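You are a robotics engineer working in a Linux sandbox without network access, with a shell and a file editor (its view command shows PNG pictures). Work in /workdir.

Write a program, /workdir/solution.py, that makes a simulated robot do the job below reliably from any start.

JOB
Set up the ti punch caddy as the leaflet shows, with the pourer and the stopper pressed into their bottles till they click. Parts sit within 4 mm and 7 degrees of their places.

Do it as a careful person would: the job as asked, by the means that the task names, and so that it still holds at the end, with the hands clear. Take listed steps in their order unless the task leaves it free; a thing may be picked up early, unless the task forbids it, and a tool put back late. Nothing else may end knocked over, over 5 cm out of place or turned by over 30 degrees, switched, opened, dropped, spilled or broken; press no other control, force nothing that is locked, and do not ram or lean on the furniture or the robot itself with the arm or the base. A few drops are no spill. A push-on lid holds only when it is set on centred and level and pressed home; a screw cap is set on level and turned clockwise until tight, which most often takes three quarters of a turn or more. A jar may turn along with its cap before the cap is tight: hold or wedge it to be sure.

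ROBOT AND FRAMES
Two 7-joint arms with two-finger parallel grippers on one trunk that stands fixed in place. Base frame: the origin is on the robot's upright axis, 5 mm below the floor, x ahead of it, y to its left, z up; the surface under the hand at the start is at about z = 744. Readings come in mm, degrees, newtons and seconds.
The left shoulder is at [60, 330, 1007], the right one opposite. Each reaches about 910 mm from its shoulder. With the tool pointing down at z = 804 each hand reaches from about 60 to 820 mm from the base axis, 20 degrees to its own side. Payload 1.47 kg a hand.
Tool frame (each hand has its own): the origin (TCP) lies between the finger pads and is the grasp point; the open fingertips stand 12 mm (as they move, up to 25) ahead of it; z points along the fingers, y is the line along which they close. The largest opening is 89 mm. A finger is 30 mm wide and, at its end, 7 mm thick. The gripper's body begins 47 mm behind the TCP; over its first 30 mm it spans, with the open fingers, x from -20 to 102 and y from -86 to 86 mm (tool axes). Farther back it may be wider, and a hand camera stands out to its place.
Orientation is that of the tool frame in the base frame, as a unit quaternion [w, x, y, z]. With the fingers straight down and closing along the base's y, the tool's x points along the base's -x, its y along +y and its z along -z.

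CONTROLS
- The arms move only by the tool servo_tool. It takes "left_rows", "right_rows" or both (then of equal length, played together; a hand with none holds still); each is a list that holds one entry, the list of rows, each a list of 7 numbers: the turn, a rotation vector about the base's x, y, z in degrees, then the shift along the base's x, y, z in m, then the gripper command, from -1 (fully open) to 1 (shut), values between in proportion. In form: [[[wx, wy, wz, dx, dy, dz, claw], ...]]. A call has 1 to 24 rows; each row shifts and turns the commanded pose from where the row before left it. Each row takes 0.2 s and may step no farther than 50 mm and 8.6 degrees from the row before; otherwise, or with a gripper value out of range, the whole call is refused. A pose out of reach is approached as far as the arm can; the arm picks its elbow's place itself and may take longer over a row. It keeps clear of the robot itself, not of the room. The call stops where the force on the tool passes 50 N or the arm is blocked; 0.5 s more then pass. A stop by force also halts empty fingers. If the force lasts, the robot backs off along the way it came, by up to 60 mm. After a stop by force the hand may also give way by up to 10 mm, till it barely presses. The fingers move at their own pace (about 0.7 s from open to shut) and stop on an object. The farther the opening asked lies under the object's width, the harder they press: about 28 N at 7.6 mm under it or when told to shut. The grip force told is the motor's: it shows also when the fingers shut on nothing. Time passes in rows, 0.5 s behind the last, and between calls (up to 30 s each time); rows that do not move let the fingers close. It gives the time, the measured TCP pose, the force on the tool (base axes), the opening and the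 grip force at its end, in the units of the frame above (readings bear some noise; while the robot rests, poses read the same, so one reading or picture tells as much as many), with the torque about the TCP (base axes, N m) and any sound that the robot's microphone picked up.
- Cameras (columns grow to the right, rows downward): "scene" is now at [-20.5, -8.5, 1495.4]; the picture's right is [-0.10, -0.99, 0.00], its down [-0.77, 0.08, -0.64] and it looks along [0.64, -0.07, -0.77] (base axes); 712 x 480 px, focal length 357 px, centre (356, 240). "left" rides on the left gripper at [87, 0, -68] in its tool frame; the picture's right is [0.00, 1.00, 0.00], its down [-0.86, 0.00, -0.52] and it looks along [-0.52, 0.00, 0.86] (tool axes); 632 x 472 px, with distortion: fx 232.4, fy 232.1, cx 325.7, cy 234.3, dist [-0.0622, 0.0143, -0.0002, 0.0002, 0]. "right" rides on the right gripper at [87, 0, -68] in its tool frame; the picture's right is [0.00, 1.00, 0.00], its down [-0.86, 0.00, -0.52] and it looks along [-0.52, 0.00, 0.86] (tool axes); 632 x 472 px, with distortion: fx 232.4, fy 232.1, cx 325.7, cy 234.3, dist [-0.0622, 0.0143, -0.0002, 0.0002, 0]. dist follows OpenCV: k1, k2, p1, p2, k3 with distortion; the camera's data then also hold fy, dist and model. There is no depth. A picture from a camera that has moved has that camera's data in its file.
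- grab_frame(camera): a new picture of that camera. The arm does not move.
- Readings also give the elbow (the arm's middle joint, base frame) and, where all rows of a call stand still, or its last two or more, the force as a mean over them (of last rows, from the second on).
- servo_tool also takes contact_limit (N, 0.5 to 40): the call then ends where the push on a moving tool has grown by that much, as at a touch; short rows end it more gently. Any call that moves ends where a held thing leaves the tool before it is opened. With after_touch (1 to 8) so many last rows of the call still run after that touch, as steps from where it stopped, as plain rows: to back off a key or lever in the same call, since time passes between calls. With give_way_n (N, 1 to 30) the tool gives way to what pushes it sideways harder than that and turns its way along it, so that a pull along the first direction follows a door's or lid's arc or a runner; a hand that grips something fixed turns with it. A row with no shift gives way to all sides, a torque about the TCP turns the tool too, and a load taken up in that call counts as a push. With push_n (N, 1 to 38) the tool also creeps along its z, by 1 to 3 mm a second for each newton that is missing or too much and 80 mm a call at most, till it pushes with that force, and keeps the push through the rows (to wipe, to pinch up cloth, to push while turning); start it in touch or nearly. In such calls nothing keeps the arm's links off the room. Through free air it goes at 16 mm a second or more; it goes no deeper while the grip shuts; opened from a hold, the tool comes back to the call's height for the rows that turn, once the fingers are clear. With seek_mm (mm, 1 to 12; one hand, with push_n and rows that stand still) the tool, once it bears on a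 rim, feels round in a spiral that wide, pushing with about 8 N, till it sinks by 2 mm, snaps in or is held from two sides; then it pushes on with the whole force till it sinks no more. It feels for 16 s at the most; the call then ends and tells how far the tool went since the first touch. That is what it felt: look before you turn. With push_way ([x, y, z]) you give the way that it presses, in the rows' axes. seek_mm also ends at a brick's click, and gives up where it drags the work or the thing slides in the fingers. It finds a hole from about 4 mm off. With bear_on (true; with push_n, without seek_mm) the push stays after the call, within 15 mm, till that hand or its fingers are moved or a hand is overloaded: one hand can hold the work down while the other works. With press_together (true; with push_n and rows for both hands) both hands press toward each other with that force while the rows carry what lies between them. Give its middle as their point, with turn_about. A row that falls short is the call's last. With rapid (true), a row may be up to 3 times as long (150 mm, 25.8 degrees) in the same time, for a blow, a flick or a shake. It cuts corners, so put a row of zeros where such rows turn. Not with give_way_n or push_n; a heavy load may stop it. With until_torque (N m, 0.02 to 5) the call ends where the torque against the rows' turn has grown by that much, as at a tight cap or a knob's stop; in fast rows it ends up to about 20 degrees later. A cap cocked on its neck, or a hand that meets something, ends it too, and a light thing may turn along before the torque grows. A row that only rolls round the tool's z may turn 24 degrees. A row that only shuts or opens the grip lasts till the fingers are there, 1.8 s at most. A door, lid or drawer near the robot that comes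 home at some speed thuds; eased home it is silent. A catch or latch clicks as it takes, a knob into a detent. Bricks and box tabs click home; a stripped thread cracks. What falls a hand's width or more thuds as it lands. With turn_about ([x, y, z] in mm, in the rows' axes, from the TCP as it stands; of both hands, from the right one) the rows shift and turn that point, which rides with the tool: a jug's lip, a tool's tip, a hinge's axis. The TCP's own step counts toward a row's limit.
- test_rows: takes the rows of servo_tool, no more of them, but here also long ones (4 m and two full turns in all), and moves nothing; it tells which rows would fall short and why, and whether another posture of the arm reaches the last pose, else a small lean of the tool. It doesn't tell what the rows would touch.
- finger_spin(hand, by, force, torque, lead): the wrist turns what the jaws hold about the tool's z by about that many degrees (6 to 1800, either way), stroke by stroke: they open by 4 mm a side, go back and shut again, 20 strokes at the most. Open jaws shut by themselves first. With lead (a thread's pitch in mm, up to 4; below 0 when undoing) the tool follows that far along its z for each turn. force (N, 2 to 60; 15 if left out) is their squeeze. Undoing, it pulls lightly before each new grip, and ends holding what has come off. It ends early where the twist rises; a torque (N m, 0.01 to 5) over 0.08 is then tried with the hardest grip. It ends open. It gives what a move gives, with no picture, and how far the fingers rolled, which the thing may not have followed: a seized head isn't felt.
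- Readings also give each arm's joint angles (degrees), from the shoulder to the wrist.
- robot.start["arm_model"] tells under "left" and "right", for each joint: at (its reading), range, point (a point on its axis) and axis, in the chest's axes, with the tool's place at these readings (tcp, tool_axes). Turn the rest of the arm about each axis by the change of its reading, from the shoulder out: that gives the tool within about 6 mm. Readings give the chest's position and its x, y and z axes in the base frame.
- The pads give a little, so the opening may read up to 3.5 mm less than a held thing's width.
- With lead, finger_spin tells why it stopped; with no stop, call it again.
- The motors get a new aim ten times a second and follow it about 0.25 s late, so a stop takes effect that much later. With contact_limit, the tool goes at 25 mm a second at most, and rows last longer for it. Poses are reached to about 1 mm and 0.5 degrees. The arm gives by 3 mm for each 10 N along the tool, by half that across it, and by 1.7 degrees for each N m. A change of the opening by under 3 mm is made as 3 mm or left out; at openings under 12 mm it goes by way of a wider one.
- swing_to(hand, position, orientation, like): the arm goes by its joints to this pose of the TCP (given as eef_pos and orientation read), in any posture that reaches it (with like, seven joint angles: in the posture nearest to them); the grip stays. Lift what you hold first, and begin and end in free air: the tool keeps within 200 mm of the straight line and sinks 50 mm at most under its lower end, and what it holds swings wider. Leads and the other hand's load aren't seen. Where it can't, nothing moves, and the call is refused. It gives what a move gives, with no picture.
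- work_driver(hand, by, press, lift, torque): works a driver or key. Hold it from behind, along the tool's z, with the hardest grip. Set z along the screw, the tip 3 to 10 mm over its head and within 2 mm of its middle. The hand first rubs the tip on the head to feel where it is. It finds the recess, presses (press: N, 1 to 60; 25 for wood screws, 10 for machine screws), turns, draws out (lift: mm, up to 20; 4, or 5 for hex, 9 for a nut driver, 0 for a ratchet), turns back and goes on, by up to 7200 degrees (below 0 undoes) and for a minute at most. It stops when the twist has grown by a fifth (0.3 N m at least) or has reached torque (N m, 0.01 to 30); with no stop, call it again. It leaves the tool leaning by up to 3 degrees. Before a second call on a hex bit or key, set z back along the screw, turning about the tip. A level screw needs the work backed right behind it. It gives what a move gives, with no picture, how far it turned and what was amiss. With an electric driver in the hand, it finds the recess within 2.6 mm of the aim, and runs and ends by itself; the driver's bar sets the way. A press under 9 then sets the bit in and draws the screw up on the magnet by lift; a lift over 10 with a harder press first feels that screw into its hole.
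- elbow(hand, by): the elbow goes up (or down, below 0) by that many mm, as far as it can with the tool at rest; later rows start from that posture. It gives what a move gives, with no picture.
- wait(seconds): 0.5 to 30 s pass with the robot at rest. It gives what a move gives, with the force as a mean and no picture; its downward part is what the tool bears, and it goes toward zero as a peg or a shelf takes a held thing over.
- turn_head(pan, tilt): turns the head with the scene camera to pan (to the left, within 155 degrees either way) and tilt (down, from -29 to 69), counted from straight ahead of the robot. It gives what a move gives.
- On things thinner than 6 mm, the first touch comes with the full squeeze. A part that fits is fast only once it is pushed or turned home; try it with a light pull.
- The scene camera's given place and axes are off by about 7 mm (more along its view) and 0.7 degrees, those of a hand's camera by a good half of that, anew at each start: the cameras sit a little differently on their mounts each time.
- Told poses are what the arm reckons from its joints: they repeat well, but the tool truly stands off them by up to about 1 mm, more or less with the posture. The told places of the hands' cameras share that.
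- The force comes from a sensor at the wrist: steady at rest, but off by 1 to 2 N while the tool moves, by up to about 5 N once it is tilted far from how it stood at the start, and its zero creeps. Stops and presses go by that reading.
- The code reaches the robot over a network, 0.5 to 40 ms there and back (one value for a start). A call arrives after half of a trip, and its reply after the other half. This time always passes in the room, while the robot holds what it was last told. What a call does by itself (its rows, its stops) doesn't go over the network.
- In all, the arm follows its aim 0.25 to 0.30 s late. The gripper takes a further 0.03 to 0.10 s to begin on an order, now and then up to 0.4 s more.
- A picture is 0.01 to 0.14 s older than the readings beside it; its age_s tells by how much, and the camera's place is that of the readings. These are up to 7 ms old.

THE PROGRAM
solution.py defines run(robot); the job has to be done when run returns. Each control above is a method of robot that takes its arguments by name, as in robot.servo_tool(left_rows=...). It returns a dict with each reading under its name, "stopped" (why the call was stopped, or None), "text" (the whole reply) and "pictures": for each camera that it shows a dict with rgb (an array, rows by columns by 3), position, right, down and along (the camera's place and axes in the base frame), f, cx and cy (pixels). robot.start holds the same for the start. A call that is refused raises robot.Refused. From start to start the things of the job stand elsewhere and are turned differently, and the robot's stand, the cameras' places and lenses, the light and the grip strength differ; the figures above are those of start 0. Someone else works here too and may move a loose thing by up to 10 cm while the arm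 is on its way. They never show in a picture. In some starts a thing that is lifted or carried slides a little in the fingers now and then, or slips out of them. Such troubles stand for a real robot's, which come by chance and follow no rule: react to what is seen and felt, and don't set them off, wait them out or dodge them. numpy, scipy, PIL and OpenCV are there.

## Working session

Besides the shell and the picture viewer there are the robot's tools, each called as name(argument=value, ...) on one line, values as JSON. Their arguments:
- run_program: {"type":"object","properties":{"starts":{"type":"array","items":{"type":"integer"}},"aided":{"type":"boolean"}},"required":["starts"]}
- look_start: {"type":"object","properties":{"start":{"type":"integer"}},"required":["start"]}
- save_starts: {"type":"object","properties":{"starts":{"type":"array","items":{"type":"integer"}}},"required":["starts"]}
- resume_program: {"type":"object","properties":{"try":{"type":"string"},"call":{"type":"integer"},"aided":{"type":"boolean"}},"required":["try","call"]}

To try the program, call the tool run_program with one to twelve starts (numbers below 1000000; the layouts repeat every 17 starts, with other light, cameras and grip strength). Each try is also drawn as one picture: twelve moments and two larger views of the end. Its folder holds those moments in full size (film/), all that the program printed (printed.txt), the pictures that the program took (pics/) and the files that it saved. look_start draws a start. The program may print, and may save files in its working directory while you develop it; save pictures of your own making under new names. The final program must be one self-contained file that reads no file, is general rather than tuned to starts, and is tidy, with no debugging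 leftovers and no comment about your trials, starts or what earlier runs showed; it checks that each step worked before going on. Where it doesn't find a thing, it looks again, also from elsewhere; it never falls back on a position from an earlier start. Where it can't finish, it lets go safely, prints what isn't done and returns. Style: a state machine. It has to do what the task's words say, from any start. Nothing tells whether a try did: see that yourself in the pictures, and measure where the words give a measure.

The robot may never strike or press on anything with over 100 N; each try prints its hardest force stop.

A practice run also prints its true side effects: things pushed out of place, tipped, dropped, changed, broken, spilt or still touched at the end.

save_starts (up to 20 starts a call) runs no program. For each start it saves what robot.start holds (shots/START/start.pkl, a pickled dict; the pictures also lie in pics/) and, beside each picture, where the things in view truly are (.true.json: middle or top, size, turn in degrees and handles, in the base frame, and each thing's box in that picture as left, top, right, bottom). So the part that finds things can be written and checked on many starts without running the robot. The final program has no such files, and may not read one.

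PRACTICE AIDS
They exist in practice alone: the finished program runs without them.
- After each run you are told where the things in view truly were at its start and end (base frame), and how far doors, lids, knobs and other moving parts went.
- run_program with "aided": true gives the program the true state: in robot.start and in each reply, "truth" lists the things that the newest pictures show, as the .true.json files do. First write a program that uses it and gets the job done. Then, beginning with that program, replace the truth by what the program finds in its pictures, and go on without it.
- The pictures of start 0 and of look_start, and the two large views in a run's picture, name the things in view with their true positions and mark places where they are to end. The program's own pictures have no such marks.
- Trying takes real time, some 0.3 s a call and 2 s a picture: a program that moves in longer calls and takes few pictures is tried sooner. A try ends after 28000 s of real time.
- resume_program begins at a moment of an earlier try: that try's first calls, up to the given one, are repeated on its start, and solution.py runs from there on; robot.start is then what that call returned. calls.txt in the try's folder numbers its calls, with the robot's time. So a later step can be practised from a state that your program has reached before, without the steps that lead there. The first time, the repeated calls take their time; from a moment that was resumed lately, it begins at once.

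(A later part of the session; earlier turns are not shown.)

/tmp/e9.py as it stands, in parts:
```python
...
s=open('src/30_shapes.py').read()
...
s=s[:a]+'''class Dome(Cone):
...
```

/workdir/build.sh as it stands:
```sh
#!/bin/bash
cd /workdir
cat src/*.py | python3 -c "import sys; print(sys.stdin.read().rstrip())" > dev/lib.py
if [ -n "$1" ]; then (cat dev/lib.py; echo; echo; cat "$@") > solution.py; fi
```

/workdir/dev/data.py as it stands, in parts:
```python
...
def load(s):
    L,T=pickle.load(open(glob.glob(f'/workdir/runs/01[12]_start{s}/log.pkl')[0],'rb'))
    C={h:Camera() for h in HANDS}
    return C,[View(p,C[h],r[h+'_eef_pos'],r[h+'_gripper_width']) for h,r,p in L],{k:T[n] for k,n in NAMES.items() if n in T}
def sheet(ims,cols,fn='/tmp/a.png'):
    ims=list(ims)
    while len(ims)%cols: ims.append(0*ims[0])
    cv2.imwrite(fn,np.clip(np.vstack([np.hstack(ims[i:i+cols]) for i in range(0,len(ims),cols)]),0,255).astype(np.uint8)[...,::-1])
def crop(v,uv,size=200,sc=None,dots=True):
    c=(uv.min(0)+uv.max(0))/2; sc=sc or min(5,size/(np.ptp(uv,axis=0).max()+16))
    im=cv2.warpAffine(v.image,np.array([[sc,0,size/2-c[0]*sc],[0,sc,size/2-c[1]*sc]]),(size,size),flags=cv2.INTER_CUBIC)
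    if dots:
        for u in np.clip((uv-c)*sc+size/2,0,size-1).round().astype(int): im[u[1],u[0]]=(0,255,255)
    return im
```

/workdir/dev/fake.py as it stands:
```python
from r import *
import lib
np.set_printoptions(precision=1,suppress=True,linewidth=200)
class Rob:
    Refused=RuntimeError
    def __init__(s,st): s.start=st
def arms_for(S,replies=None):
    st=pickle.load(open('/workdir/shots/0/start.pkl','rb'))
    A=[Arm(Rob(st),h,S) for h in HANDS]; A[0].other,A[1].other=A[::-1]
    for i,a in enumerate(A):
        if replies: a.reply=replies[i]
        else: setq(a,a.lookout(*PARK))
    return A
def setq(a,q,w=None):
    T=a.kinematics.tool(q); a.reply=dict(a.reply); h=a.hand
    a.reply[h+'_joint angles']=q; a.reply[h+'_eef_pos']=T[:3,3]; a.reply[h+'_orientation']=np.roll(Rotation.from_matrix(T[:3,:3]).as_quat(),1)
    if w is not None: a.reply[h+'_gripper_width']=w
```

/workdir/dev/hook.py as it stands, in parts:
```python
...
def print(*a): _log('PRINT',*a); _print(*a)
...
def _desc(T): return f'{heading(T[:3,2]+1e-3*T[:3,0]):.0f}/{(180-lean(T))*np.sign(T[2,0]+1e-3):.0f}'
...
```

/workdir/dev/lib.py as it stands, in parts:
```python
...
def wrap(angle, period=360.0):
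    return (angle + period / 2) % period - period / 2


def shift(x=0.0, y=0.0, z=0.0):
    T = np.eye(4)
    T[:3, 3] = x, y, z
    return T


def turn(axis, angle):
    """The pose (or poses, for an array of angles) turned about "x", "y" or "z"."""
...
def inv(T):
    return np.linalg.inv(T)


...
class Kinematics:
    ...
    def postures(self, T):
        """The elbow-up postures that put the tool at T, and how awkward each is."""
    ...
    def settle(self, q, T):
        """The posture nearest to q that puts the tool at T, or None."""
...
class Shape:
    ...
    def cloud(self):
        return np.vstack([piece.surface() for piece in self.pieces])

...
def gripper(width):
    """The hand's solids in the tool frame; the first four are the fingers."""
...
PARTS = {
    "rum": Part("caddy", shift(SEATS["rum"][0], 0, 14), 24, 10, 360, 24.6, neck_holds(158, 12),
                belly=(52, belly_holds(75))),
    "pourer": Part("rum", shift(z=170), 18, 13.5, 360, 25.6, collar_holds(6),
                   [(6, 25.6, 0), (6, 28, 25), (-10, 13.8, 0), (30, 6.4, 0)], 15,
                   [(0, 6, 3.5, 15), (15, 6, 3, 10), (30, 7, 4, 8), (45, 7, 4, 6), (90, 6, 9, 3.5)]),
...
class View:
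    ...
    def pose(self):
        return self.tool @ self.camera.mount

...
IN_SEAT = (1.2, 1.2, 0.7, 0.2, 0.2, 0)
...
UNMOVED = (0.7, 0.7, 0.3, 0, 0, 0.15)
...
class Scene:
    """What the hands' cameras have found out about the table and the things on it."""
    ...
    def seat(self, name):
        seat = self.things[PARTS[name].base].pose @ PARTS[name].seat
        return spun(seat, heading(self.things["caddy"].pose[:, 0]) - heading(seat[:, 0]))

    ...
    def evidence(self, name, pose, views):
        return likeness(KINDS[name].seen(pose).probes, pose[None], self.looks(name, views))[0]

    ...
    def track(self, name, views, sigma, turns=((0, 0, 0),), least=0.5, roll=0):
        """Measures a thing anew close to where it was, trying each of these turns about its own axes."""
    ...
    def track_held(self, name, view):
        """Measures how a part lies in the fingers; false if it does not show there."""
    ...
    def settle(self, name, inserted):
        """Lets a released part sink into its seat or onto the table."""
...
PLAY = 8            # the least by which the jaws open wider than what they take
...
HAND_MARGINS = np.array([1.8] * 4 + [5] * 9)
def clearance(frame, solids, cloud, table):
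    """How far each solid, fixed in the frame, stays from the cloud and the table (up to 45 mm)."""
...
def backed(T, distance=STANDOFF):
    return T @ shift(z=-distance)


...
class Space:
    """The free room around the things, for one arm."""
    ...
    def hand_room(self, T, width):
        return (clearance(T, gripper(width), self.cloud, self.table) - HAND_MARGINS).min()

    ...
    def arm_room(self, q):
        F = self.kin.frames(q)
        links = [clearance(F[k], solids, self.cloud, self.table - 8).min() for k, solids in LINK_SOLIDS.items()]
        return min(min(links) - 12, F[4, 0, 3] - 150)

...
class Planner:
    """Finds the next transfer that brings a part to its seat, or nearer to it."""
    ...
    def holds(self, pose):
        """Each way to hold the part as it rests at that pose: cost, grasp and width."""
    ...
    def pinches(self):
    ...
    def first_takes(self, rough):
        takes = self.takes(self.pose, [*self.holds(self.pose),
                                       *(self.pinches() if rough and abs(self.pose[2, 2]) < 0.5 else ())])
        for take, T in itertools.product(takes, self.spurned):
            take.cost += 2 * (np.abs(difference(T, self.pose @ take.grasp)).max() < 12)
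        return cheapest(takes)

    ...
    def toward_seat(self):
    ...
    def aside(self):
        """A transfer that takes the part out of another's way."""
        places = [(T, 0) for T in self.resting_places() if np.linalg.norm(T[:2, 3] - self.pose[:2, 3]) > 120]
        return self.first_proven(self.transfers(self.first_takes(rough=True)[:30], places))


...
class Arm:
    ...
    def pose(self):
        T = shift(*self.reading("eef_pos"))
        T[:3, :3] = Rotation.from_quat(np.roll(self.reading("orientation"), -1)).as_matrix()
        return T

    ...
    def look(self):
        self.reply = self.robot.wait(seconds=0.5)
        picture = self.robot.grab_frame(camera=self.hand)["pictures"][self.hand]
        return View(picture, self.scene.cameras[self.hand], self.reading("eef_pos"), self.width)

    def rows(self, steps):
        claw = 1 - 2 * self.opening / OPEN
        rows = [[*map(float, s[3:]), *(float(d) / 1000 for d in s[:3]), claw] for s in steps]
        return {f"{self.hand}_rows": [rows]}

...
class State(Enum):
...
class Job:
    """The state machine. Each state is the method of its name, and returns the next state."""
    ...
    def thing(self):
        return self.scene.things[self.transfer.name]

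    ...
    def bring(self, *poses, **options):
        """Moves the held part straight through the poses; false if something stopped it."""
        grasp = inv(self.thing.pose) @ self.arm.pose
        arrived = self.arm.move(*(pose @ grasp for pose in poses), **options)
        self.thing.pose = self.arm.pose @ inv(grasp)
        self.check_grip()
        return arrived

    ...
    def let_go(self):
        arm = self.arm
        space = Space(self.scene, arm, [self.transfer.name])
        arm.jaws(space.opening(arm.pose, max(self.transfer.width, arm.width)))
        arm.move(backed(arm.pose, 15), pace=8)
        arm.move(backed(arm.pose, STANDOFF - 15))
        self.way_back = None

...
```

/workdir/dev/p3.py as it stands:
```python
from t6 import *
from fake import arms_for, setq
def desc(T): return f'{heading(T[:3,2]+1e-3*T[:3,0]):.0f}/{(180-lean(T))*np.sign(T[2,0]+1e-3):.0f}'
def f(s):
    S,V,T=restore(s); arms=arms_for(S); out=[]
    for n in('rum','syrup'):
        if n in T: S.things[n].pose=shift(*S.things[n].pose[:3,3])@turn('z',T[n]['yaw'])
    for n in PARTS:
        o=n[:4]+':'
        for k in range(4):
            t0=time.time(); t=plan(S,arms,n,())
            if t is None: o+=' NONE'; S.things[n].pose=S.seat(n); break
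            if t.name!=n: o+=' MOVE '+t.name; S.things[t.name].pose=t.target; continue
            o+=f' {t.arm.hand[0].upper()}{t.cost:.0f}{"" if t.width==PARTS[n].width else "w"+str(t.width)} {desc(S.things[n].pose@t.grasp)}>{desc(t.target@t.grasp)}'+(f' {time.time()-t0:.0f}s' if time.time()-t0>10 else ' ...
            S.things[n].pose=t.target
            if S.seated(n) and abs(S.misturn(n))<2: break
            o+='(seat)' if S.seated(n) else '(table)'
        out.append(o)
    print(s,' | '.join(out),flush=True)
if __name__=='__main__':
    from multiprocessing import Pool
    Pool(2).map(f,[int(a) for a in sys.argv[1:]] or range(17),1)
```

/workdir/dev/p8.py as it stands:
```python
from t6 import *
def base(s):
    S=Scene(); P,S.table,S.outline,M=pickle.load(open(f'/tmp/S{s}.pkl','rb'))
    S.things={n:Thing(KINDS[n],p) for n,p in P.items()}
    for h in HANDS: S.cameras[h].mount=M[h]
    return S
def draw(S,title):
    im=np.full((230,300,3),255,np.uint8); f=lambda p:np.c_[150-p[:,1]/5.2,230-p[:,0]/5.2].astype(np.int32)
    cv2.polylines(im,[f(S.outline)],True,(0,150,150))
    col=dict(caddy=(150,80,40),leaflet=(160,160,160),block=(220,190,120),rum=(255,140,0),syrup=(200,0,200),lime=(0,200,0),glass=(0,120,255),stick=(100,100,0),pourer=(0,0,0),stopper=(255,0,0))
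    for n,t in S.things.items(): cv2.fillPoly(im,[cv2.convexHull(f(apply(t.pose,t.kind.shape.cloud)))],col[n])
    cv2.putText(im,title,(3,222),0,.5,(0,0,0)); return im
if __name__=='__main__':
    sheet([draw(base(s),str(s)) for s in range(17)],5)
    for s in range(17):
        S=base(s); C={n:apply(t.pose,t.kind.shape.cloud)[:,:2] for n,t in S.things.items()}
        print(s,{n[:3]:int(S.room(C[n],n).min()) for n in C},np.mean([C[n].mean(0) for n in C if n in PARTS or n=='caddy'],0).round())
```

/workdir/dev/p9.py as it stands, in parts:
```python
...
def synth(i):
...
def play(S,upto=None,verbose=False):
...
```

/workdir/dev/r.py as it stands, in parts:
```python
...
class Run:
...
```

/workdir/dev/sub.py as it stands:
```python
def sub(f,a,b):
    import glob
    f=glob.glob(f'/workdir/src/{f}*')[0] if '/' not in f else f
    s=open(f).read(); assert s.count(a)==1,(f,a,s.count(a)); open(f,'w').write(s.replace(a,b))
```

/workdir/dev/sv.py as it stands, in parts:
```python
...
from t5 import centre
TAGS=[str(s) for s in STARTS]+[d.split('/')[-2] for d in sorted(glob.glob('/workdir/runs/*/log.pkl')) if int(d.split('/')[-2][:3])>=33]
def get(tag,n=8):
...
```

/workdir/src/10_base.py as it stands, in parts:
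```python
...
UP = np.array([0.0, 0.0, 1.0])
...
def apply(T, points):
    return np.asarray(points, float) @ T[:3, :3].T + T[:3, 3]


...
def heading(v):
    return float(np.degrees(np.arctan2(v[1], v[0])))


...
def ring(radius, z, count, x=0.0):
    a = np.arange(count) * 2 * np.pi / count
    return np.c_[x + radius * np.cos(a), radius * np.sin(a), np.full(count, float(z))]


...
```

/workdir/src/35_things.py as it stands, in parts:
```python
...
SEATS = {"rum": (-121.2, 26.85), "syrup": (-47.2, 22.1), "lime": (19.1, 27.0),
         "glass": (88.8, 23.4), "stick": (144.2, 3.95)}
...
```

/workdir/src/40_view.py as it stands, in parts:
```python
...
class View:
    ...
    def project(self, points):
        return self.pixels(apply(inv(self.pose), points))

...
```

```bash
cd /workdir/dev && cat > p10.py <<'EOF'
from p9 import *
from collections import Counter
i=int(sys.argv[1]); n=sys.argv[2]; S=synth(i)
arms=play(S,upto=n) if len(sys.argv)>3 else arms_for(S)
P=Planner(S,arms,n); print(P.pose[:3,3],apply(P.pose,150*UP),S.table,heading(P.pose[:,2]),S.things['caddy'].pose[:3,3])
G=[*P.holds(P.pose),*(P.pinches() if abs(P.pose[2,2])<.5 else())]; C=Counter(); rows=[]
for cost,g,w in G:
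    T=P.pose@g
    for a in arms:
        sp=P.spaces[a]; d=np.linalg.norm(backed(T,247)[:3,3]-a.kinematics.shoulder)
        if d>730: C['far']+=1; continue
        Q,aw=a.kinematics.postures(T)
        if not len(Q): C['noik']+=1; continue
        h=clearance(T,gripper(w+PLAY),sp.cloud,sp.table)-HAND_MARGINS; ht=clearance(T,gripper(w+PLAY),sp.cloud[:1],sp.table)-HAND_MARGINS
        rows.append((round(h.min(),1),h.argmin(),round(ht.min(),1),a.hand,round(d),round(max(sp.arm_room(Q[k]) for k in np.argsort(aw)[:40:8])),desc(T),round(np.degrees(np.arcsin(T[2,1]))),g[:3,3].round()))
print(C,len(rows))
for r in sorted(rows,key=lambda r:-r[0])[:8]: print(*r)
t=P.first_takes(True); print(len(t)); a=P.aside(); print(a and a.target[:3,3])
EOF
python3 p10.py 22 stick; python3 p10.py 73 stick
```

```text
[ 820.9 -133.1  749.7] [822.3  16.6 758.6] 745.4889970013407 89.46177166437369 [742.4 -48.4 745.5]
Counter({'far': 2564, 'noik': 91}) 339
-3.7 5 3.4 left 716 33 -1/26 -26 [-20.  10. 151.]
-3.7 4 -0.9 right 711 33 38/23 17 [-23.   7.  78.]
-4.6 4 2.8 left 705 22 -57/-35 16 [-23.   6. 163.]
-4.6 5 2.8 left 705 33 -58/35 -16 [-23.   6. 163.]
-4.6 5 4.5 left 705 33 -58/35 -16 [-24.   7. 163.]
-4.8 4 2.7 left 711 33 -0/26 26 [-19.  10. 164.]
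-5.0 4 -0.6 left 706 22 -57/-35 16 [-19.   6. 165.]
-5.0 5 -0.6 left 706 33 -58/35 -16 [-19.   6. 165.]
0
None
[788.5   4.8 749.7] [ 866.2 -123.2  758.6] 745.4889970013407 -58.760920019196945 [742.4 -48.4 745.5]
Counter({'far': 2478, 'noik': 134}) 382
-2.3 6 2.7 right 716 33 31/26 26 [-20. -10. 139.]
-2.6 7 -0.2 right 695 33 3/30 -25 [-22. -10. 118.]
-3.0 7 2.2 right 705 33 3/30 -25 [-22. -10. 158.]
-3.6 7 0.3 right 711 33 31/26 -26 [-19. -10. 124.]
-3.7 7 -0.1 right 686 -10 -15/39 -22 [-23. -10. 112.]
-4.1 7 -1.8 right 696 33 3/30 -25 [-20.  -9. 118.]
-4.1 6 -1.8 right 696 33 3/-30 25 [-20.  -9. 118.]
-4.2 7 -1.9 right 702 33 3/30 -25 [-18.  -9. 146.]
0
None
```

```bash
cd /workdir/dev && OMP_NUM_THREADS=1 OPENBLAS_NUM_THREADS=1 nohup python3 p9.py -102 204 > /tmp/p9b.txt 2>&1 &
cd /workdir; for d in runs/03[0-9]_start* runs/04*_start*; do [ -f $d/log.txt ] || continue; awk -v d=${d#runs/} '/INSERT lime/{f=1; printf "\n%s ", d} f&&/fit .* lime/{s=$0; sub(/.* d \[/,"[",s); sub(/yaw.*tilt/,"t",s); sub(/ev [0-9.]* TRUE-err/,"",s); sub(/^\[[^]]*\] /,"",s); gsub(/ +/," ",s); printf "| %s ", s} f&&/fit .* caddy/&&!r{s=$0; sub(/.*TRUE-err/,"",s); sub(/yaw.*/,"",s); gsub(/ +/," ",s); printf "C%s", s} f&&/seek_mm/{s=$0; sub(/.*touch=/,"",s); printf "went%s ", s} /RELEASE/{r=1} /CHOOSE|PLAN|RECOVER/{f=0;r=0}' $d/log.txt; done | cut -c1-170
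```

```text
030_start11 | met 0.84 [-1.4 -0.2 -2. ] t 0/0 C [-1.7 0.3 -0.8] went[1.6, 7.5, -0.1] | met 1.00 [-0.4 -1.1 0. ] t 0/0 
030_start16 | met 0.43 [-1. 0.6 0.7] t 0/0 C [-0.4 -0.6 -0.3] went[-3.2, -2.2, -0.4] | met 0.87 [-0.2 0.5 0. ] t 0/0 
033_start102 | met 0.83 [ 0.3 0.9 -1.5] t 0/0 C [ 0.4 -0.7 -0.2] went[-2.5, 6.7, -0.1] | met 0.93 [ 0.3 1.8 -0.3] t 0/7 
033_start102 | met 0.54 [-0.9 1.3 -1. ] t 0/7 C [-0.1 -0.6 -0.1] went[1.3, -1.5, -0.1] | met 1.00 [-0. 1.2 0.9] t 0/0 
033_start104 | met 0.83 [ 0.4 -0.6 -0.1] t 0/0 C [-0.4 -0.3 -0. ] went[-1.9, -0.2, 0.3] | met 0.98 [ 0.3 -0.3 0.7] t 0/0 
033_start105 | met 0.80 [ 0.1 -0.3 0.3] t 0/0 C [-0.4 -0.6 0.3] went[2.5, -2.6, -0.4] | met 0.95 [ 0.3 -0.2 0.7] t 0/0 
033_start106 | met 0.79 [-1.1 -0.4 -1.3] t 0/0 C [ 0.4 -1.1 -0.8] went[-6.1, 0.0, 0.9] | met 1.00 [-0.4 -1. 0.5] t 0/0 
033_start108 | met 0.72 [-0.9 0.4 -1.5] t 0/0 C [-0.9 -0.3 -1. ] went[-8.3, -1.9, -0.1] | met 0.88 [-0.9 0.4 -1.3] t 0/7 
033_start108 | met 0.52 [ 0.5 2.8 -0.3] t 0/6 C [ 0.4 0.2 -0.5] went[0.9, 1.5, 0.2] | met 1.00 [-0.7 -0.1 0.9] t 0/0 
033_start110 | met 0.82 [-0.3 0.6 -0. ] t 0/0 C [-0.6 -1.6 0.9] went[0.9, -1.2, 0.0] | met 0.86 [-0.1 -1.2 0.6] t 0/6 
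033_start110 | met 0.39 [-0.1 -1.2 1. ] t 0/6 C [-1. 0.4 0.9] went[-0.1, 2.4, 0.4] | met 0.97 [0. 0. 0.5] t 0/0 
033_start111 | met 0.90 [ 0.7 -0.3 1.3] t 0/1 C [-0.2 -0.7 -0. ] went[0.1, 0.6, -0.2] | met 0.97 [-0.5 0.7 0.4] t 0/0 
033_start115 | met 0.67 [-0.2 -1.1 -0.3] t 0/0 C [ 1.4 -0.7 -0.1] went[-1.4, -0.3, 0.1] | met 0.98 [ 1.1 -0.2 1. ] t 0/0 
033_start116 | met 0.74 [ 0.8 -0.5 0.9] t 0/0 C [0.8 2.5 0.9] went[-2.6, -0.5, -0.2] | met 0.87 [ 1. 1.3 -1.1] t 0/7 
033_start116 | met 0.49 [-2.2 3.8 1. ] t 0/7 C [0.7 1.7 1. ] went[0.2, -1.1, 0.0] | met 1.00 [-0.5 1.6 0.2] t 0/0 
036_start102 | met 0.83 [ 0.7 1.1 -0.5] t 0/0 C [0.4 0.1 0.2] went[-8.5, -1.2, 0.1] | met 0.96 [ 0.5 1.3 -0.8] t 0/7 
036_start102 | met 0.37 [-0.2 4.6 0.2] t 0/6 C [ 1.1 -0.5 0.2] went[-3.6, 2.6, 1.3] | met 1.00 [0.1 1.1 0.7] t 0/0 
036_start103 | met 0.89 [ 0.2 -0.2 -0.8] t 0/0 C [-0.5 -0.6 -0.5] went[-2.2, 5.0, 0.1] | met 0.83 [-1.1 1.6 -0.5] t 0/7 
036_start103 | met 0.35 [-0.3 3.7 -0.4] t 0/7 C [-1.1 -2.4 -0.5] went[0.6, 5.5, -0.2] | met 1.00 [-1.3 -0.1 0.1] t 0/0 
036_start106 | met 0.78 [-0.8 -0.2 -1.9] t 0/0 C [ 0.4 -1.3 -1. ] went[-0.4, -0.4, -0.2] | met 1.00 [ 0.1 -0.8 -0.3] t 0/0 
036_start116 | met 0.67 [0.1 0.9 0.3] t 0/0 C [0.7 0.8 0.7] went[-2.9, -2.3, -0.1] | met 0.90 [-0. 1.2 0.2] t 0/6 
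036_start116 | met 0.61 [-1.8 1.7 1.2] t 0/5 C [0.8 1.5 1. ] went[-4.8, -0.3, 0.2] | met 1.00 [0.1 1.2 0.6] t 0/0 
036_start201 | met 0.61 [ 0.1 -1.2 -0.6] t 0/0 C [ 0.5 1.2 -0. ] went[-3.0, 0.2, 0.3] | met 0.73 [-0.1 1.2 -0.1] t 0/7 
036_start201 | met 0.54 [-0.8 1.5 0.5] t 0/7 C [0.9 0.6 0.2] went[-3.5, -8.5, 0.1] | met 1.00 [-0.6 0.5 0.9] t 0/0 
036_start50 | met 0.40 [-1. -0.8 -1.2] t 0/0 C [-1.1 -1.1 -1.1] went[-1.2, -3.0, 0.1] | met 0.96 [-0.7 -1.3 -0.1] t 0/0 
036_start50 | met 0.69 [-1. -0.6 -1. ] t 0/0 C [-1.4 0. -0.9] went[-0.8, 6.2, 0.2] | met 0.97 [-0.6 -0.4 -0.5] t 0/7 
036_start50 | met 0.65 [-0.6 -0.7 -1.4] t 0/0 C [-0.5 -2.5 -0.6] went[-1.8, 7.8, -0.1] 
041_start101 | met 0.29 [-0.9 -0.1 -0.3] t 0/0 
041_start101 | met 0.34 [-0.1 0.1 -0.2] t 0/0 
041_start101 | met 0.42 [-0.3 0.3 -0.3] t 0/0 C [-0.5 0.3 -0.4] went[-6.5, -0.3, 0.1] | met 0.78 [-0.9 0.2 -0.7] t 0/6 
041_start101 | met 0.47 [-0.1 -1. 1.3] t 0/0 C [-0.2 -0.7 -0.5] went[1.1, -2.7, -0.7] | met 0.95 [-0.8 0.6 0.4] t 0/0 
041_start349 | met 0.79 [-0.2 -0.9 1.7] t 0/1 C [-0.1 -0.1 0.3] went[1.3, -2.2, 0.1] | met 0.97 [-1. -0. 1.] t 0/0 
041_start350 | met 0.64 [ 0.4 0.5 -0.6] t 0/0 C [-0.3 0.1 0.3] went[0.0, -3.6, 0.6] | met 1.00 [0.1 0.8 0. ] t 0/0 
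041_start374 | met 0.68 [-1.1 0.9 -1.7] t 0/0 C [-1.4 0.5 -1.2] went[0.3, -1.8, 0.5] | met 0.96 [-0.2 1.6 -0.4] t 0/0 
041_start377 | met 0.62 [ 0.7 0.4 -0.8] t 0/0 C [ 0.2 -0.2 -0.8] went[-2.3, 7.0, 0.1] | met 0.91 [ 0.8 1.9 -0.9] t 0/7 
041_start377 | met 0.50 [-0.8 -1. -1.4] t 0/7 C [-0.6 -1.2 -1.2] went[-3.0, -2.7, 0.3] | met 1.00 [ 1.4 0.8 -0.9] t 0/0 
041_start67 | met 0.74 [ 0.1 -1.8 -1.8] t 0/0 C [-0.9 -1.1 -1.5] went[-1.5, -5.2, 0.1] | met 0.86 [-0. -0.7 -0.6] t 0/0 
```

```bash
cd /workdir; grep -n "SEATS =" -A2 src/35_things.py; grep -n -i "lime" src/3*.py src/40*.py | cut -c1-170; grep -n '"lime": Kind' -A4 src/35_things.py; cat dev/drop.py; for s in 036_start102 041_start377 041_start350 036_start106; do grep -A8 -m1 "INSERT lime" runs/$s/log.txt | grep -E "servo" | cut -c1-260| sed 's/stopped in row.*/TOUCH/'; done; grep -m3 -A3 -h "seek" runs/036_start102/calls.txt | cut -c1-300
```

```text
78:SEATS = {"rum": (-121.2, 26.85), "syrup": (-47.2, 22.1), "lime": (19.1, 27.0),
79-         "glass": (88.8, 23.4), "stick": (144.2, 3.95)}
80-BEND, SPOUT = (-1.7, 0, 43), (-12.1, 0, 60)
src/35_things.py:78:SEATS = {"rum": (-121.2, 26.85), "syrup": (-47.2, 22.1), "lime": (19.1, 27.0),
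src/35_things.py:107:    "lime": Kind(
src/35_things.py:108:        Shape([Dome(25.4, 24)], colour="lime", slack=2),
src/35_things.py:109:        [("lime", ring(18, 6, 8)), ("not lime", ring(34, 6, 8))],
src/35_things.py:188:    "lime": Part("caddy", shift(SEATS["lime"][0], 0, 33), 5, 9, 0, 51,
src/35_things.py:205:    "lime": (10, 150, 45, AROUND, 2),
src/40_view.py:19:    "lime": ((-0.5, 0.24), (-3.0, -0.45), (-0.9, 0.7)),
107:    "lime": Kind(
108-        Shape([Dome(25.4, 24)], colour="lime", slack=2),
109-        [("lime", ring(18, 6, 8)), ("not lime", ring(34, 6, 8))],
110-        (8, 360)),
111-    "stopper": Kind(
# practice scenario: lay chosen parts on their side / let them fall, to exercise the recovery
_DROP={'rum':1,'syrup':1,'glass':1}
_carry=Job.carry
def _c(s):
    n=s.transfer.name
    if _DROP.get(n):
        _DROP[n]=0; arm=s.arm; grasp=inv(s.thing.pose)@arm.pose; sp=Space(s.scene,arm,[n]); kind=KINDS[n]
        spots=grid(((400,760),(-400,400)),20); room=np.minimum(s.scene.room(spots,n),s.scene.inset(spots)-30)
        opts=[]
        for spot in spots[np.argsort(-np.minimum(room,150)+.1*np.linalg.norm(spots-(520,150*arm.side),axis=1))[:6]]:
            for a in range(0,360,30):
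                for b in range(0,360,45):
                    T=shift(*spot,s.scene.table+3)@turn('z',a)@kind.resting(turn('y',72 if n=='glass' else 36)@turn('z',b)@shift(z=-50))
                    if sp.hand_room(T@grasp,s.transfer.width+20)>3: opts.append((arm.kinematics.postures(T@grasp)[1].min(initial=99)+9*abs((T@grasp)[2,1]),T))
        for _,T in sorted(opts,key=lambda o:o[0]):
            q=sp.posture([shift(z=50)@T@grasp,T@grasp,backed(T@grasp)],arm.joints)
            if q is not None and sp.route(arm.joints,q,arm.width,(kind.shape,inv(grasp))): break
        arm.travel(q,held=n); s.bring(T,pace=6,contact_limit=5); s.let_go(); arm.move(shift(z=60)@arm.pose)
        raise Trouble('practice: laid down '+n)
    return _carry(s)
Job.carry=_c
[357 497s]     servo l [  0.5   0.3 -20.4]  p [638.0, 240.5, 821.0] f [0.5, -0.6, 0.2] w 45.7 g 6 
[358 499s]     servo l [  0.   -0.  -13.5] {'contact_limit': 3} p [638.4, 239.9, 814.0] f [-0.3, -0.3, 0.6] w 45.7 g 6 TOUCH
[359 510s]     servo l [0. 0. 0.] {'seek_mm': 3} p [630.0, 238.8, 814.2] f [1.4, -2.8, 3.7] w 45.7 g 7  the left tool went since the first touch=[-8.5, -1.2, 0.1]
[360 511s]     servo l [4.2 0.6 0.5]  p [632.9, 240.7, 814.1] f [-2.2, -1.6, 4.2] w 45.7 g 7 
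[361 513s]     servo l [0. 0. 0.]  p [632.5, 241.0, 814.0] f [0.2, -0.2, 0.1] w 67.0 g 0 
[340 475s]     servo r [ -0.9   0.3 -20.9]  p [672.8, 36.5, 819.7] f [0.1, -1.2, -0.2] w 47.2 g 13 
[341 476s]     servo r [  0.    0.  -13.5] {'contact_limit': 3} p [673.8, 36.8, 813.2] f [0.2, -0.9, 0.3] w 47.2 g 12 TOUCH
[342 482s]     servo r [0. 0. 0.] {'seek_mm': 3} p [671.6, 43.8, 813.1] f [-0.9, -0.4, 2.9] w 47.2 g 12  the right tool went since the first touch=[-2.3, 7.0, 0.1]
[343 483s]     servo r [ 1.1 -3.5  0.5]  p [673.5, 39.3, 813.0] f [-0.5, 0.0, 1.7] w 47.2 g 13 
[344 485s]     servo r [0. 0. 0.]  p [673.3, 39.4, 812.1] f [0.3, -1.2, 0.3] w 67.2 g 0 
[271 392s]     servo r [ -0.2  -0.5 -21. ]  p [666.9, -24.0, 811.4] f [-0.2, 0.1, 0.1] w 45.5 g 7 
[272 394s]     servo r [  0.    0.  -13.5] {'contact_limit': 3} p [666.9, -24.1, 803.5] f [-0.2, 0.0, 0.4] w 45.5 g 6 TOUCH
[273 411s]     servo r [0. 0. 0.] {'seek_mm': 3} p [666.8, -27.5, 804.1] f [1.1, 4.5, 2.2] w 45.2 g 6  the right tool went since the first touch=[0.0, -3.6, 0.6]
[274 412s]     servo r [0.  1.7 0.5]  p [666.8, -27.4, 804.1] f [0.8, 3.1, 2.0] w 45.2 g 6 
[275 413s]     servo r [0. 0. 0.]  p [666.8, -29.5, 802.2] f [0.1, 0.1, 0.0] w 66.7 g 0 
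[315 401s]     servo l [ -0.   -2.1 -22.2]  p [741.5, 114.8, 800.7] f [0.4, -0.1, -0.1] w 45.1 g 7 
[316 402s]     servo l [ -0.    0.  -13.5] {'contact_limit': 3} p [741.3, 114.8, 793.5] f [0.1, 0.1, 0.4] w 45.1 g 7 TOUCH
[317 406s]     servo l [0. 0. 0.] {'seek_mm': 3} p [740.9, 114.4, 793.3] f [0.9, 0.2, 1.2] w 45.1 g 8 TOUCH
[318 407s]     servo l [0.2 0.2 0.5]  p [740.9, 114.4, 793.3] f [0.5, 0.2, 0.7] w 45.1 g 7 
[319 409s]     servo l [0. 0. 0.]  p [740.8, 113.8, 792.6] f [0.4, -0.2, 0.2] w 67.2 g 0 
```

```bash
cd /workdir; cat > dev/limex.py <<'EOF'
# practice: repeated lime insertions
_rg=np.random.default_rng(); _X={'k':0}
def _rel(s):
    s.arm.look(); T=_ST['truth']; l,c=T.get('serving lime'),T.get('punch caddy')
    if not(l and c): return 'unseen'
    d=apply(turn('z',-c['yaw']),np.subtract(l['centre'],c['centre']))-(19.1,0,26)
    return f"{d} t{l['tilt']:.0f} y{wrap(l['yaw']-c['yaw']):.0f}"
def _choose(s):
    s.name='lime'; return State.PLAN if _X['k']<12 else State.FINISH
def _plan(s):
    s.visits.clear(); s.failures.clear()
    near=np.linalg.norm((s.scene.things['lime'].pose-s.scene.seat('lime'))[:3,3])<20
    P=Planner(s.scene,s.arms,'lime')
    if near:
        s.scene.things['lime'].pose[2,3]=max(s.scene.things['lime'].pose[2,3],s.scene.seat('lime')[2,3]); _X['out']=True
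    s.transfer=P.aside() if near else P.toward_seat()
    return State.REACH if s.transfer else State.FINISH
_seated=Scene.seated
Scene.seated=lambda s,n,pose=None:False if _X.get('out') and n=='lime' else _seated(s,n,pose)
_lay=Job.lay
def _l(s): _X['out']=False; return _lay(s)
def _ins(s):
    scene,name,arm=s.scene,'lime',s.arm; part=PARTS[name]; k=_X['k']; _X['k']+=1
    view=arm.look(); scene.track_held(name,view); scene.track(part.base,[view],UNMOVED)
    moved=(scene.seat(name)-s.transfer.target)[:3,3]; s.transfer.target=shift(*moved)@s.transfer.target
    off=apply(turn('z',_rg.uniform(0,360)),((0,1,2)[k//2%3],0,0)); target=shift(*off)@s.transfer.target
    s.bring(shift(z=11)@target,pace=6); o=f'V{k%2} w{arm.width:.0f} {_desc(arm.pose)} above {_rel(s)}'
    if k%2==0:
        s.bring(shift(z=-2.5)@target,pace=2.5,contact_limit=3); o+=f' touch {_rel(s)}'
    else:
        sp=Space(scene,arm,[name,'caddy']); grasp=inv(s.thing.pose)@arm.pose
        def posed(x,z,dip,side):
            frame=shift(*target[:3,3])@turn('z',heading(arm.pose[:,1])+90*side)
            return frame@shift(x,0,z)@turn('y',dip)@inv(frame)@target
        side=max((1,-1),key=lambda d:min(sp.hand_room(posed(0,5,7,d)@grasp,51),8)+(posed(0,5,7,d)@grasp)[2,2]*-5)
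        s.bring(posed(-2,11,7,side),pace=6); s.bring(posed(-2,4,7,side),pace=2,contact_limit=2); z=s.thing.pose[2,3]-target[2,3]; o+=f' dip {_rel(s)}'
        s.bring(posed(3,z-1,7,side),pace=1,contact_limit=3); o+=f' slid {_rel(s)}'
    s.let_go(); scene.settle(name,True); print(o,'END',_rel(s))
    scene.track('lime',[arm.look()],IN_SEAT)
    return State.CHOOSE
Job.choose,Job.plan,Job.insert,Job.lay=_choose,_plan,_ins,_l
EOF
cat > /tmp/e.py <<'EOF'
from sub import sub
sub('50','self.evidence(name, pose, [view]) > 0.6)','self.evidence(name, pose, [view]) > 0.35)')
EOF
PYTHONPATH=dev python3 /tmp/e.py; cp dev/lib.py /tmp/lib_keep.py; ./build.sh dev/hook.py dev/limex.py
```

```text
(no output)
```

run_program(starts=[377,102], aided=true)

```text
start 377: the program ran to its end; ended at 902 s after 738 calls; force stops 0; side effects: none; picture: runs/042_start377/film.png
truly, at the start (base frame, mm): punch caddy middle [675.0, 57.0, 766.0], turned -94.0 degrees; small rum bottle middle [705.0, 321.0, 832.0], turned 154.0 degrees; small syrup bottle middle [509.0, -134.0, 809.0], turned -99.0 degrees; serving lime middle [614.0, -256.0, 759.0], turned 93.0 degrees; small punch glass middle [522.0, 252.0, 782.0], turned 145.0 degrees; forked swizzle stick middle [407.0, 151.0, 756.0], turned 11.0 degrees; rum pourer middle [755.0, -121.0, 759.0], turned 40.0 degrees; syrup stopper middle [587.0, -61.0, 759.0], turned 77.0 degrees; drying block middle [543.0, 69.0, 762.0], turned -87.0 degrees
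truly, at the end (base frame, mm): punch caddy middle [675.0, 58.0, 766.0], turned -94.0 degrees; small rum bottle middle [705.0, 321.0, 832.0], turned 154.0 degrees; small syrup bottle middle [509.0, -134.0, 809.0], turned -99.0 degrees; serving lime middle [674.0, 38.0, 792.0], turned 155.0 degrees; small punch glass middle [522.0, 252.0, 782.0], turned 145.0 degrees; forked swizzle stick middle [407.0, 151.0, 756.0], turned 11.0 degrees; rum pourer middle [755.0, -121.0, 759.0], turned 40.0 degrees; syrup stopper middle [587.0, -61.0, 759.0], turned 77.0 degrees
V0 w47 53/15 above [-0.1  0.3 11. ] t0 y-135 touch [-0.1  0.3  5. ] t0 y-135 END [ 2.  -0.5  0. ] t0 y-136
V1 w46 25/16 above [ 0.1 -1.7 10. ] t1 y-166 dip [ 0.1 -1.7  4. ] t7 y-165 slid [-0.1  1.3  4. ] t7 y-165 END [ 1.  -0.6  0. ] t0 y-166
V0 w47 -19/15 above [-0.1  0.3 11. ] t0 y-152 touch [-0.1  0.3  3. ] t0 y-152 END [0.9 0.4 0. ] t0 y-152
V1 w48 26/16 above [ 1.1 -1.6 12. ] t0 y-151 dip [ 0.1 -2.7  6. ] t6 y-151 slid [-1.1  1.3  5. ] t7 y-151 END [-0.  -0.7  0. ] t0 y-150
V0 w46 -18/15 above [-2.1  0.2 12. ] t1 y-136 touch [-2.1  0.2  4. ] t1 y-134 END [ 1.  -0.6  0. ] t0 y-132
V1 w46 25/15 above [-1.1  1.3 10. ] t0 y-132 dip [-2.1  0.2  6. ] t6 y-131 slid [-2.1  1.2  7. ] t4 y-131 END [ 1.  -0.6  0. ] t0 y-131
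V0 w46 -18/15 above [-0.  -0.7 12. ] t0 y-113 touch [-0.  -0.7  3. ] t0 y-113 END [-0.  -0.7  0. ] t0 y-114
V1 w47 27/15 above [-1.  -0.7 10. ] t0 y-114 dip [-0.9 -1.7  4. ] t7 y-114 slid [-1.  -0.7  4. ] t7 y-114 END [-0.  -0.7  0. ] t0 y-114
V0 w46 -20/15 above [-0.9 -1.7  8. ] t0 y-100 touch [-0.  -0.7  3. ] t6 y-100 END [ 1.  -0.6  0. ] t0 y-99
lift: the lime does not come free
V1 w45 -19/15 above [ 1.  -0.6 11. ] t0 y-80 dip [-0.  -0.7  4. ] t7 y-80 slid [1.7 3.5 3. ] t8 y-80 END [1.8 1.5 0. ] t0 y-80
lay: the lime has left the grip
V0 w45 27/15 above [ 0.1 -1.7 11. ] t0 y-80 touch [ 0.1 -1.7  5. ] t1 y-80 END [ 2.  -0.5  0. ] t0 y-80
V1 w48 26/16 above [-1.2  2.3 12. ] t0 y-111 dip [-0.1  1.3  4. ] t7 y-111 slid [-0.2  2.3  4. ] t7 y-111 END [0.9 0.4 0. ] t0 y-111
Not done: the rum is not set; the pourer is not set; the syrup is not set; the stopper is not set; the lime is not set; the glass is not set; the stick is not set.
time 902 calls 738 pics 164 cpu 101

start 102: the program ran to its end; ended at 1012 s after 849 calls; force stops 0; side effects: none; picture: runs/042_start102/film.png
truly, at the start (base frame, mm): punch caddy middle [635.0, 257.0, 768.0], turned -82.0 degrees; small rum bottle middle [726.0, 35.0, 834.0], turned 84.0 degrees; small syrup bottle middle [743.0, -349.0, 811.0], turned 85.0 degrees; serving lime middle [459.0, -286.0, 761.0], turned 174.0 degrees; small punch glass middle [426.0, 87.0, 784.0], turned -135.0 degrees; forked swizzle stick middle [633.0, -396.0, 757.0], turned 77.0 degrees; rum pourer middle [632.0, -189.0, 761.0], turned 176.0 degrees; syrup stopper middle [787.0, -282.0, 761.0], turned -145.0 degrees
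truly, at the end (base frame, mm): punch caddy middle [634.0, 258.0, 768.0], turned -82.0 degrees; small rum bottle middle [726.0, 35.0, 834.0], turned 84.0 degrees; small syrup bottle middle [743.0, -349.0, 811.0], turned 85.0 degrees; serving lime middle [637.0, 236.0, 794.0], turned 65.0 degrees; small punch glass middle [426.0, 87.0, 784.0], turned -135.0 degrees; forked swizzle stick middle [633.0, -396.0, 757.0], turned 77.0 degrees; rum pourer middle [632.0, -189.0, 761.0], turned 176.0 degrees; syrup stopper middle [787.0, -282.0, 761.0], turned -145.0 degrees
V0 w47 2/15 above [-2.3 -2.4 10. ] t0 y-41 touch [-2.1 -1.4  5. ] t0 y-41 END [ 1.  -0.8  0. ] t0 y-42
V1 w46 172/-15 above [-0.3 -2.6 11. ] t0 y-43 dip [-0.1 -1.7  3. ] t7 y-43 slid [-0.3 -2.6  4. ] t8 y-43 END [ 1.  -0.8  0. ] t0 y-43
lift: the lime has left the grip
V0 w46 173/-15 above [-0.1 -1.7 11. ] t0 y-48 touch [-0.1 -1.7  4. ] t0 y-48 END [ 1.  -0.8  0. ] t0 y-46
V1 w47 174/-15 above [-1.3 -2.5 11. ] t0 y-61 dip [-1.1 -1.5  4. ] t7 y-61 slid [-1.3 -2.5  4. ] t7 y-61 END [-0.  -0.7  0. ] t0 y-62
grasp: the fingers met something on the way to the lime
V0 w46 173/-15 above [-2.3 -2.4 10. ] t0 y-78 touch [-2.3 -2.4  5. ] t1 y-78 END [-1.1 -1.5  3. ] t7 y-79
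carry: the left arm did not arrive (stopped (left hand): the held thing left the tool; the commanded pose is now the measured one)
V1 w46 155/-15 above [ 0.8 -1.8 11. ] t0 y-104 dip [-0.  -0.7  4. ] t7 y-104 slid [-1.3 -2.5  3. ] t8 y-104 END [-0.  -0.7  0. ] t0 y-104
insert: the lime has left the grip
V1 w47 174/-15 above [-0.  -0.7 11. ] t0 y-143 dip [1.1 0.2 4. ] t7 y-144 slid [-0.1 -1.7  4. ] t8 y-144 END [ 1.  -0.8  0. ] t0 y-144
V0 w46 174/-14 above [-1.3 -2.5 11. ] t1 y-162 touch [-1.1 -1.5  3. ] t7 y-163 END [-0.  -0.7  3. ] t6 y-164
lift: the lime has left the grip
carry: the left arm did not arrive (stopped (left hand): the held thing left the tool; the commanded pose is now the measured one)
V1 w46 173/-15 above [-0.  -0.7 11. ] t0 y177 dip [0.3 1.3 4. ] t7 y177 slid [-0.1 -1.7  4. ] t7 y177 END [ 1.  -0.8  0. ] t0 y177
V0 w48 173/-15 above [-0.9  0.5 10. ] t0 y163 touch [-1.  -0.5  4. ] t1 y163 END [1.1 0.2 0. ] t0 y162
V1 w46 172/-15 above [-0.7  1.5 12. ] t0 y145 dip [-0.7  1.5  6. ] t7 y146 slid [-1.1 -1.5  6. ] t8 y146 END [ 3.1 -0.1  0. ] t0 y147
Not done: the rum is not set; the pourer is not set; the syrup is not set; the stopper is not set; the lime is not set; the glass is not set; the stick is not set.
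time 1012 calls 849 pics 207 cpu 166
```

```bash
cd /workdir/dev; cat > c3.py <<'EOF'
from r import *
np.set_printoptions(precision=1,suppress=True,linewidth=200)
N={'rum':'small rum bottle','syrup':'small syrup bottle','lime':'serving lime','glass':'small punch glass','stick':'forked swizzle stick'}
H={'rum':80,'syrup':61.5,'lime':26,'glass':40,'stick':85.5}
D={n:[] for n in N}
for f in sorted(glob.glob('/workdir/runs/*/log.pkl')):
    try: V=pickle.load(open(f,'rb'))[0]
    except Exception: continue
    for n in N:
        for v in V[::-1]:
            T=v[4]
            if N[n] in T and 'punch caddy' in T:
                c=T['punch caddy']; d=apply(turn('z',-c['yaw']),np.subtract(T[N[n]]['centre'],c['centre']))-(SEATS[n][0],0,H[n])
                if np.abs(d[:2]).max()<7 and abs(d[2])<1.6: D[n].append(d)
                break
for n,d in D.items():
    d=np.array(d); print(n,len(d),'mean',d.mean(0),'sd',d.std(0),'pct x',np.percentile(d[:,0],[2,10,50,90,98]),'y',np.percentile(d[:,1],[2,10,50,90,98]))
print(T['punch caddy'],T.get('serving lime'))
EOF
python3 c3.py; sed -n 76,100p ../src/35_things.py; wc -l /tmp/p9b.txt; grep BAD /tmp/p9b.txt | cut -c1-200
```

```text
LYING = turn("y", 90)
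SEATS = {"rum": (-121.2, 26.85), "syrup": (-47.2, 22.1), "lime": (19.1, 27.0),
         "glass": (88.8, 23.4), "stick": (144.2, 3.95)}
BEND, SPOUT = (-1.7, 0, 43), (-12.1, 0, 60)
PRONGS = ring(14.8, 191.4, 5)

# A label spans LABEL_ARC to either side of its bottle's -y. It is told from the glass by the tones
# at some heights, weighted as here: on the label their sum is positive.
LABEL_ARC = 70
RUM_LABEL = dict.fromkeys((39, 43), (-1.15, -0.2, -1.25)) | dict.fromkeys((49, 52), (-0.25, -0.05, 1.45))
SYRUP_LABEL = dict.fromkeys((44, 61), (0.2, -2.15, 1.25)) | {71: (-1.25, 1.8, -1.65)}

KINDS = {
    "caddy": Kind(
        board(336, 90, 36, SEATS.values()),
        [("walnut", ring(30, 36, 6)), ("walnut", border(160, 37, 36)), ("table", border(186, 66, 0)),
         ("hollow", np.vstack([ring(17, 36, 8, SEATS[name][0]) for name in ("rum", "syrup", "glass")]))],
        (14, 10)),
    "leaflet": Kind(
        Shape([Slab(420, (0.56 * z - 97, z), (0.56 * z - 60, z + 66), 2, 15) for z in range(1, 200, 66)]
              + [Slab(420, (-97, 2), (97, 2), 2, 30), Slab(260, (15, 200), (97, 2), 2, 30)]),
        [("paper", ring(30, 170, 4)), ("paper", page(200, (10, 90, 170, 255))),
         ("not paper", np.vstack([page(200, (-18, 283)), page(228, (40, 130, 220))[[0, 5, 6, 11, 12, 17]]]))],
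        (25, 10), look=Shape([Slab(420, (-97, 2), (51, 265), 2, 15)])),
102 /tmp/p9b.txt
BAD 169 L16 9 moves 84s rum: L4s R0 | pour: R6t R1 | syru: R0 | stop: L4t R0 | lime: NONE | glas: R0 | stic: R3Traceback (most recent call last):
  File "/workdir/dev/c3.py", line 11, in <module>
    T=v[4]
      ~^^^
KeyError: 4
```

```bash
cd /workdir/dev; sed -i 's/            T=v\[4\]/            if isinstance(v,dict) or len(v)!=6: break\n            T=v[4]/' c3.py; python3 c3.py; grep -n "^def board" -A10 ../src/*.py | cut -d- -f3-
```

```text
rum 62 mean [-0.6  0.2  0. ] sd [0.5 0.7 0. ] pct x [-1.5 -1.1 -0.7  0.2  0.7] y [-1.5 -0.7  0.1  1.1  1.3]
syrup 52 mean [-0.7 -0.   0. ] sd [0.6 0.6 0.5] pct x [-1.9 -1.8 -0.5 -0.1  0.2] y [-1.3 -0.9 -0.2  1.   1.5]
lime 45 mean [1.6 0.1 0.3] sd [0.8 0.9 0.4] pct x [0.5 0.9 1.3 2.9 3.1] y [-1.6 -1.2  0.   1.1  1.6]
glass 44 mean [ 0.6 -0.2  0.3] sd [0.6 1.  0.5] pct x [-0.8 -0.2  0.6  1.4  1.7] y [-2.1 -1.6 -0.3  1.1  1.7]
stick 44 mean [0.7 0.6 0.3] sd [1.5 1.5 0.4] pct x [-1.8 -1.2  0.6  2.8  3.5] y [-2.2 -1.8  0.9  2.8  3.2]
{'name': 'punch caddy', 'centre': [675.0, 58.0, 766.0], 'size': [336.0, 90.0, 38.0], 'yaw': -94.0, 'tilt': 0, 'foot_top_z': [747.0, 785.0]} {'name': 'serving lime', 'centre': [674.0, 38.0, 792.0], 'size': [52.0, 52.0, 24.0], 'yaw': 155.0, 'tilt': 0, 'foot_top_z': [780.0, 804.0]}
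../src/35_things.py:50:def board(length, depth, height, holes=()):
    return Shape([Slab(length, (-depth / 2, height), (depth / 2, height), height, 6)],
                 [round_edge(r, height, int(8 + r), x) for x, r in holes])


def bottle(radius, shoulder, neck_radius, neck, top, level, liquid, label):
    body = Shape([Cone(0, shoulder, radius), Cone(shoulder, neck, radius, neck_radius), Cone(neck, top, neck_radius)])
    foil = Cone(neck, top - 4, neck_radius)
    beside = [("table", spine(10, neck, 5) + (0, side * (radius + 13), 0)) for side in (-1, 1)]
    fallen = Kind(
        body,
```

```bash
cd /workdir/dev; sed -n '/^def fit_edges/,$p' ../src/40_view.py; cat > c4.py <<'EOF'
from r import *
R=Run('042_start377'); S=R.scene(); ims=[]
P=S.things['caddy'].pose
ks=[k for k,f in enumerate(R.F) if f[0]=='caddy']
print(ks[:6])
R=Run('041_start350'); ks=[k for k,f in enumerate(R.F) if f[0]=='caddy' and len(f[2])==1]
for k in ks[:2]:
    name,p0,vi,a,kw,res,_=R.F[k]; v=R.view(vi[0]); P=res[0]
    W=apply(P,np.vstack([ring(r,36,24,x) for x,r in list(SEATS.values())[2:4]]))
    ims.append(crop(v,v.project(W),700,sc=5))
sheet(ims,2)
EOF
python3 c4.py
```

```text
def fit_edges(tracks, place, sigma, reaches):
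    """Finds the x, about zero within sigma, that lays the shapes' edges on the pictures' edges.

    tracks lists (view, shape, cover), and place(x) each shape's pose in its camera's frame.
    Returns x and the share of the visible edges that were met.
    """
    sigma = np.maximum(sigma, 1e-4)
    x = np.zeros(len(sigma))
    for reach in reaches:
        points, normals, found, weights, near = [], [], [], [], []
        for (view, shape, cover), T in zip(tracks, place(x)):
            edge = shape.edges(inv(T)[:3, 3])
            if cover is not None:
                edge = edge[view.sees(apply(view.pose @ T, edge[:, :3]), cover)]
            uv = view.pixels(apply(T, edge[:, :3]))
            normal = unit(view.pixels(apply(T, edge[:, :3] + 0.1 * edge[:, 3:])) - uv)[:, ::-1] * (1, -1)
            offset, strength = view.cross_edge(uv, normal, reach, shape.colour)
            points.append(edge[:, :3])
            normals.append(normal)
            found.append(uv + normal * offset[:, None])
            weights.append(np.clip((strength - 3) / 15, 0, 1))
            near.append(np.maximum(0.9, shape.slack * view.focal[0] / apply(T, edge[:, :3])[:, 2]))
        normals, found, weights = np.vstack(normals), np.vstack(found), np.hstack(weights)

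        def misses(x):
            uv = [track[0].pixels(apply(T, p)) for track, T, p in zip(tracks, place(x), points)]
            return dot(np.vstack(uv) - found, normals)

        miss = misses(x)
        J = np.stack([(misses(x + 1e-3 * e) - miss) / 1e-3 for e in np.eye(len(x))], axis=1)
        step = np.zeros(len(x))
        for _ in range(8):
            w = 4 * weights / (1 + ((miss + J @ step) / (reach / 3)) ** 2) ** 2
            H = J.T @ (J * w[:, None]) + np.diag(sigma ** -2)
            step = -np.linalg.solve(H, J.T @ (w * miss) + x / sigma ** 2)
        x = x + step
    met = (np.abs(miss + J @ step) < np.hstack(near)) & (weights > 0.1)
    return x, met.sum() / max(len(met), 12 * min(len(tracks), 10))


[0, 1, 39, 44, 52, 64]
```

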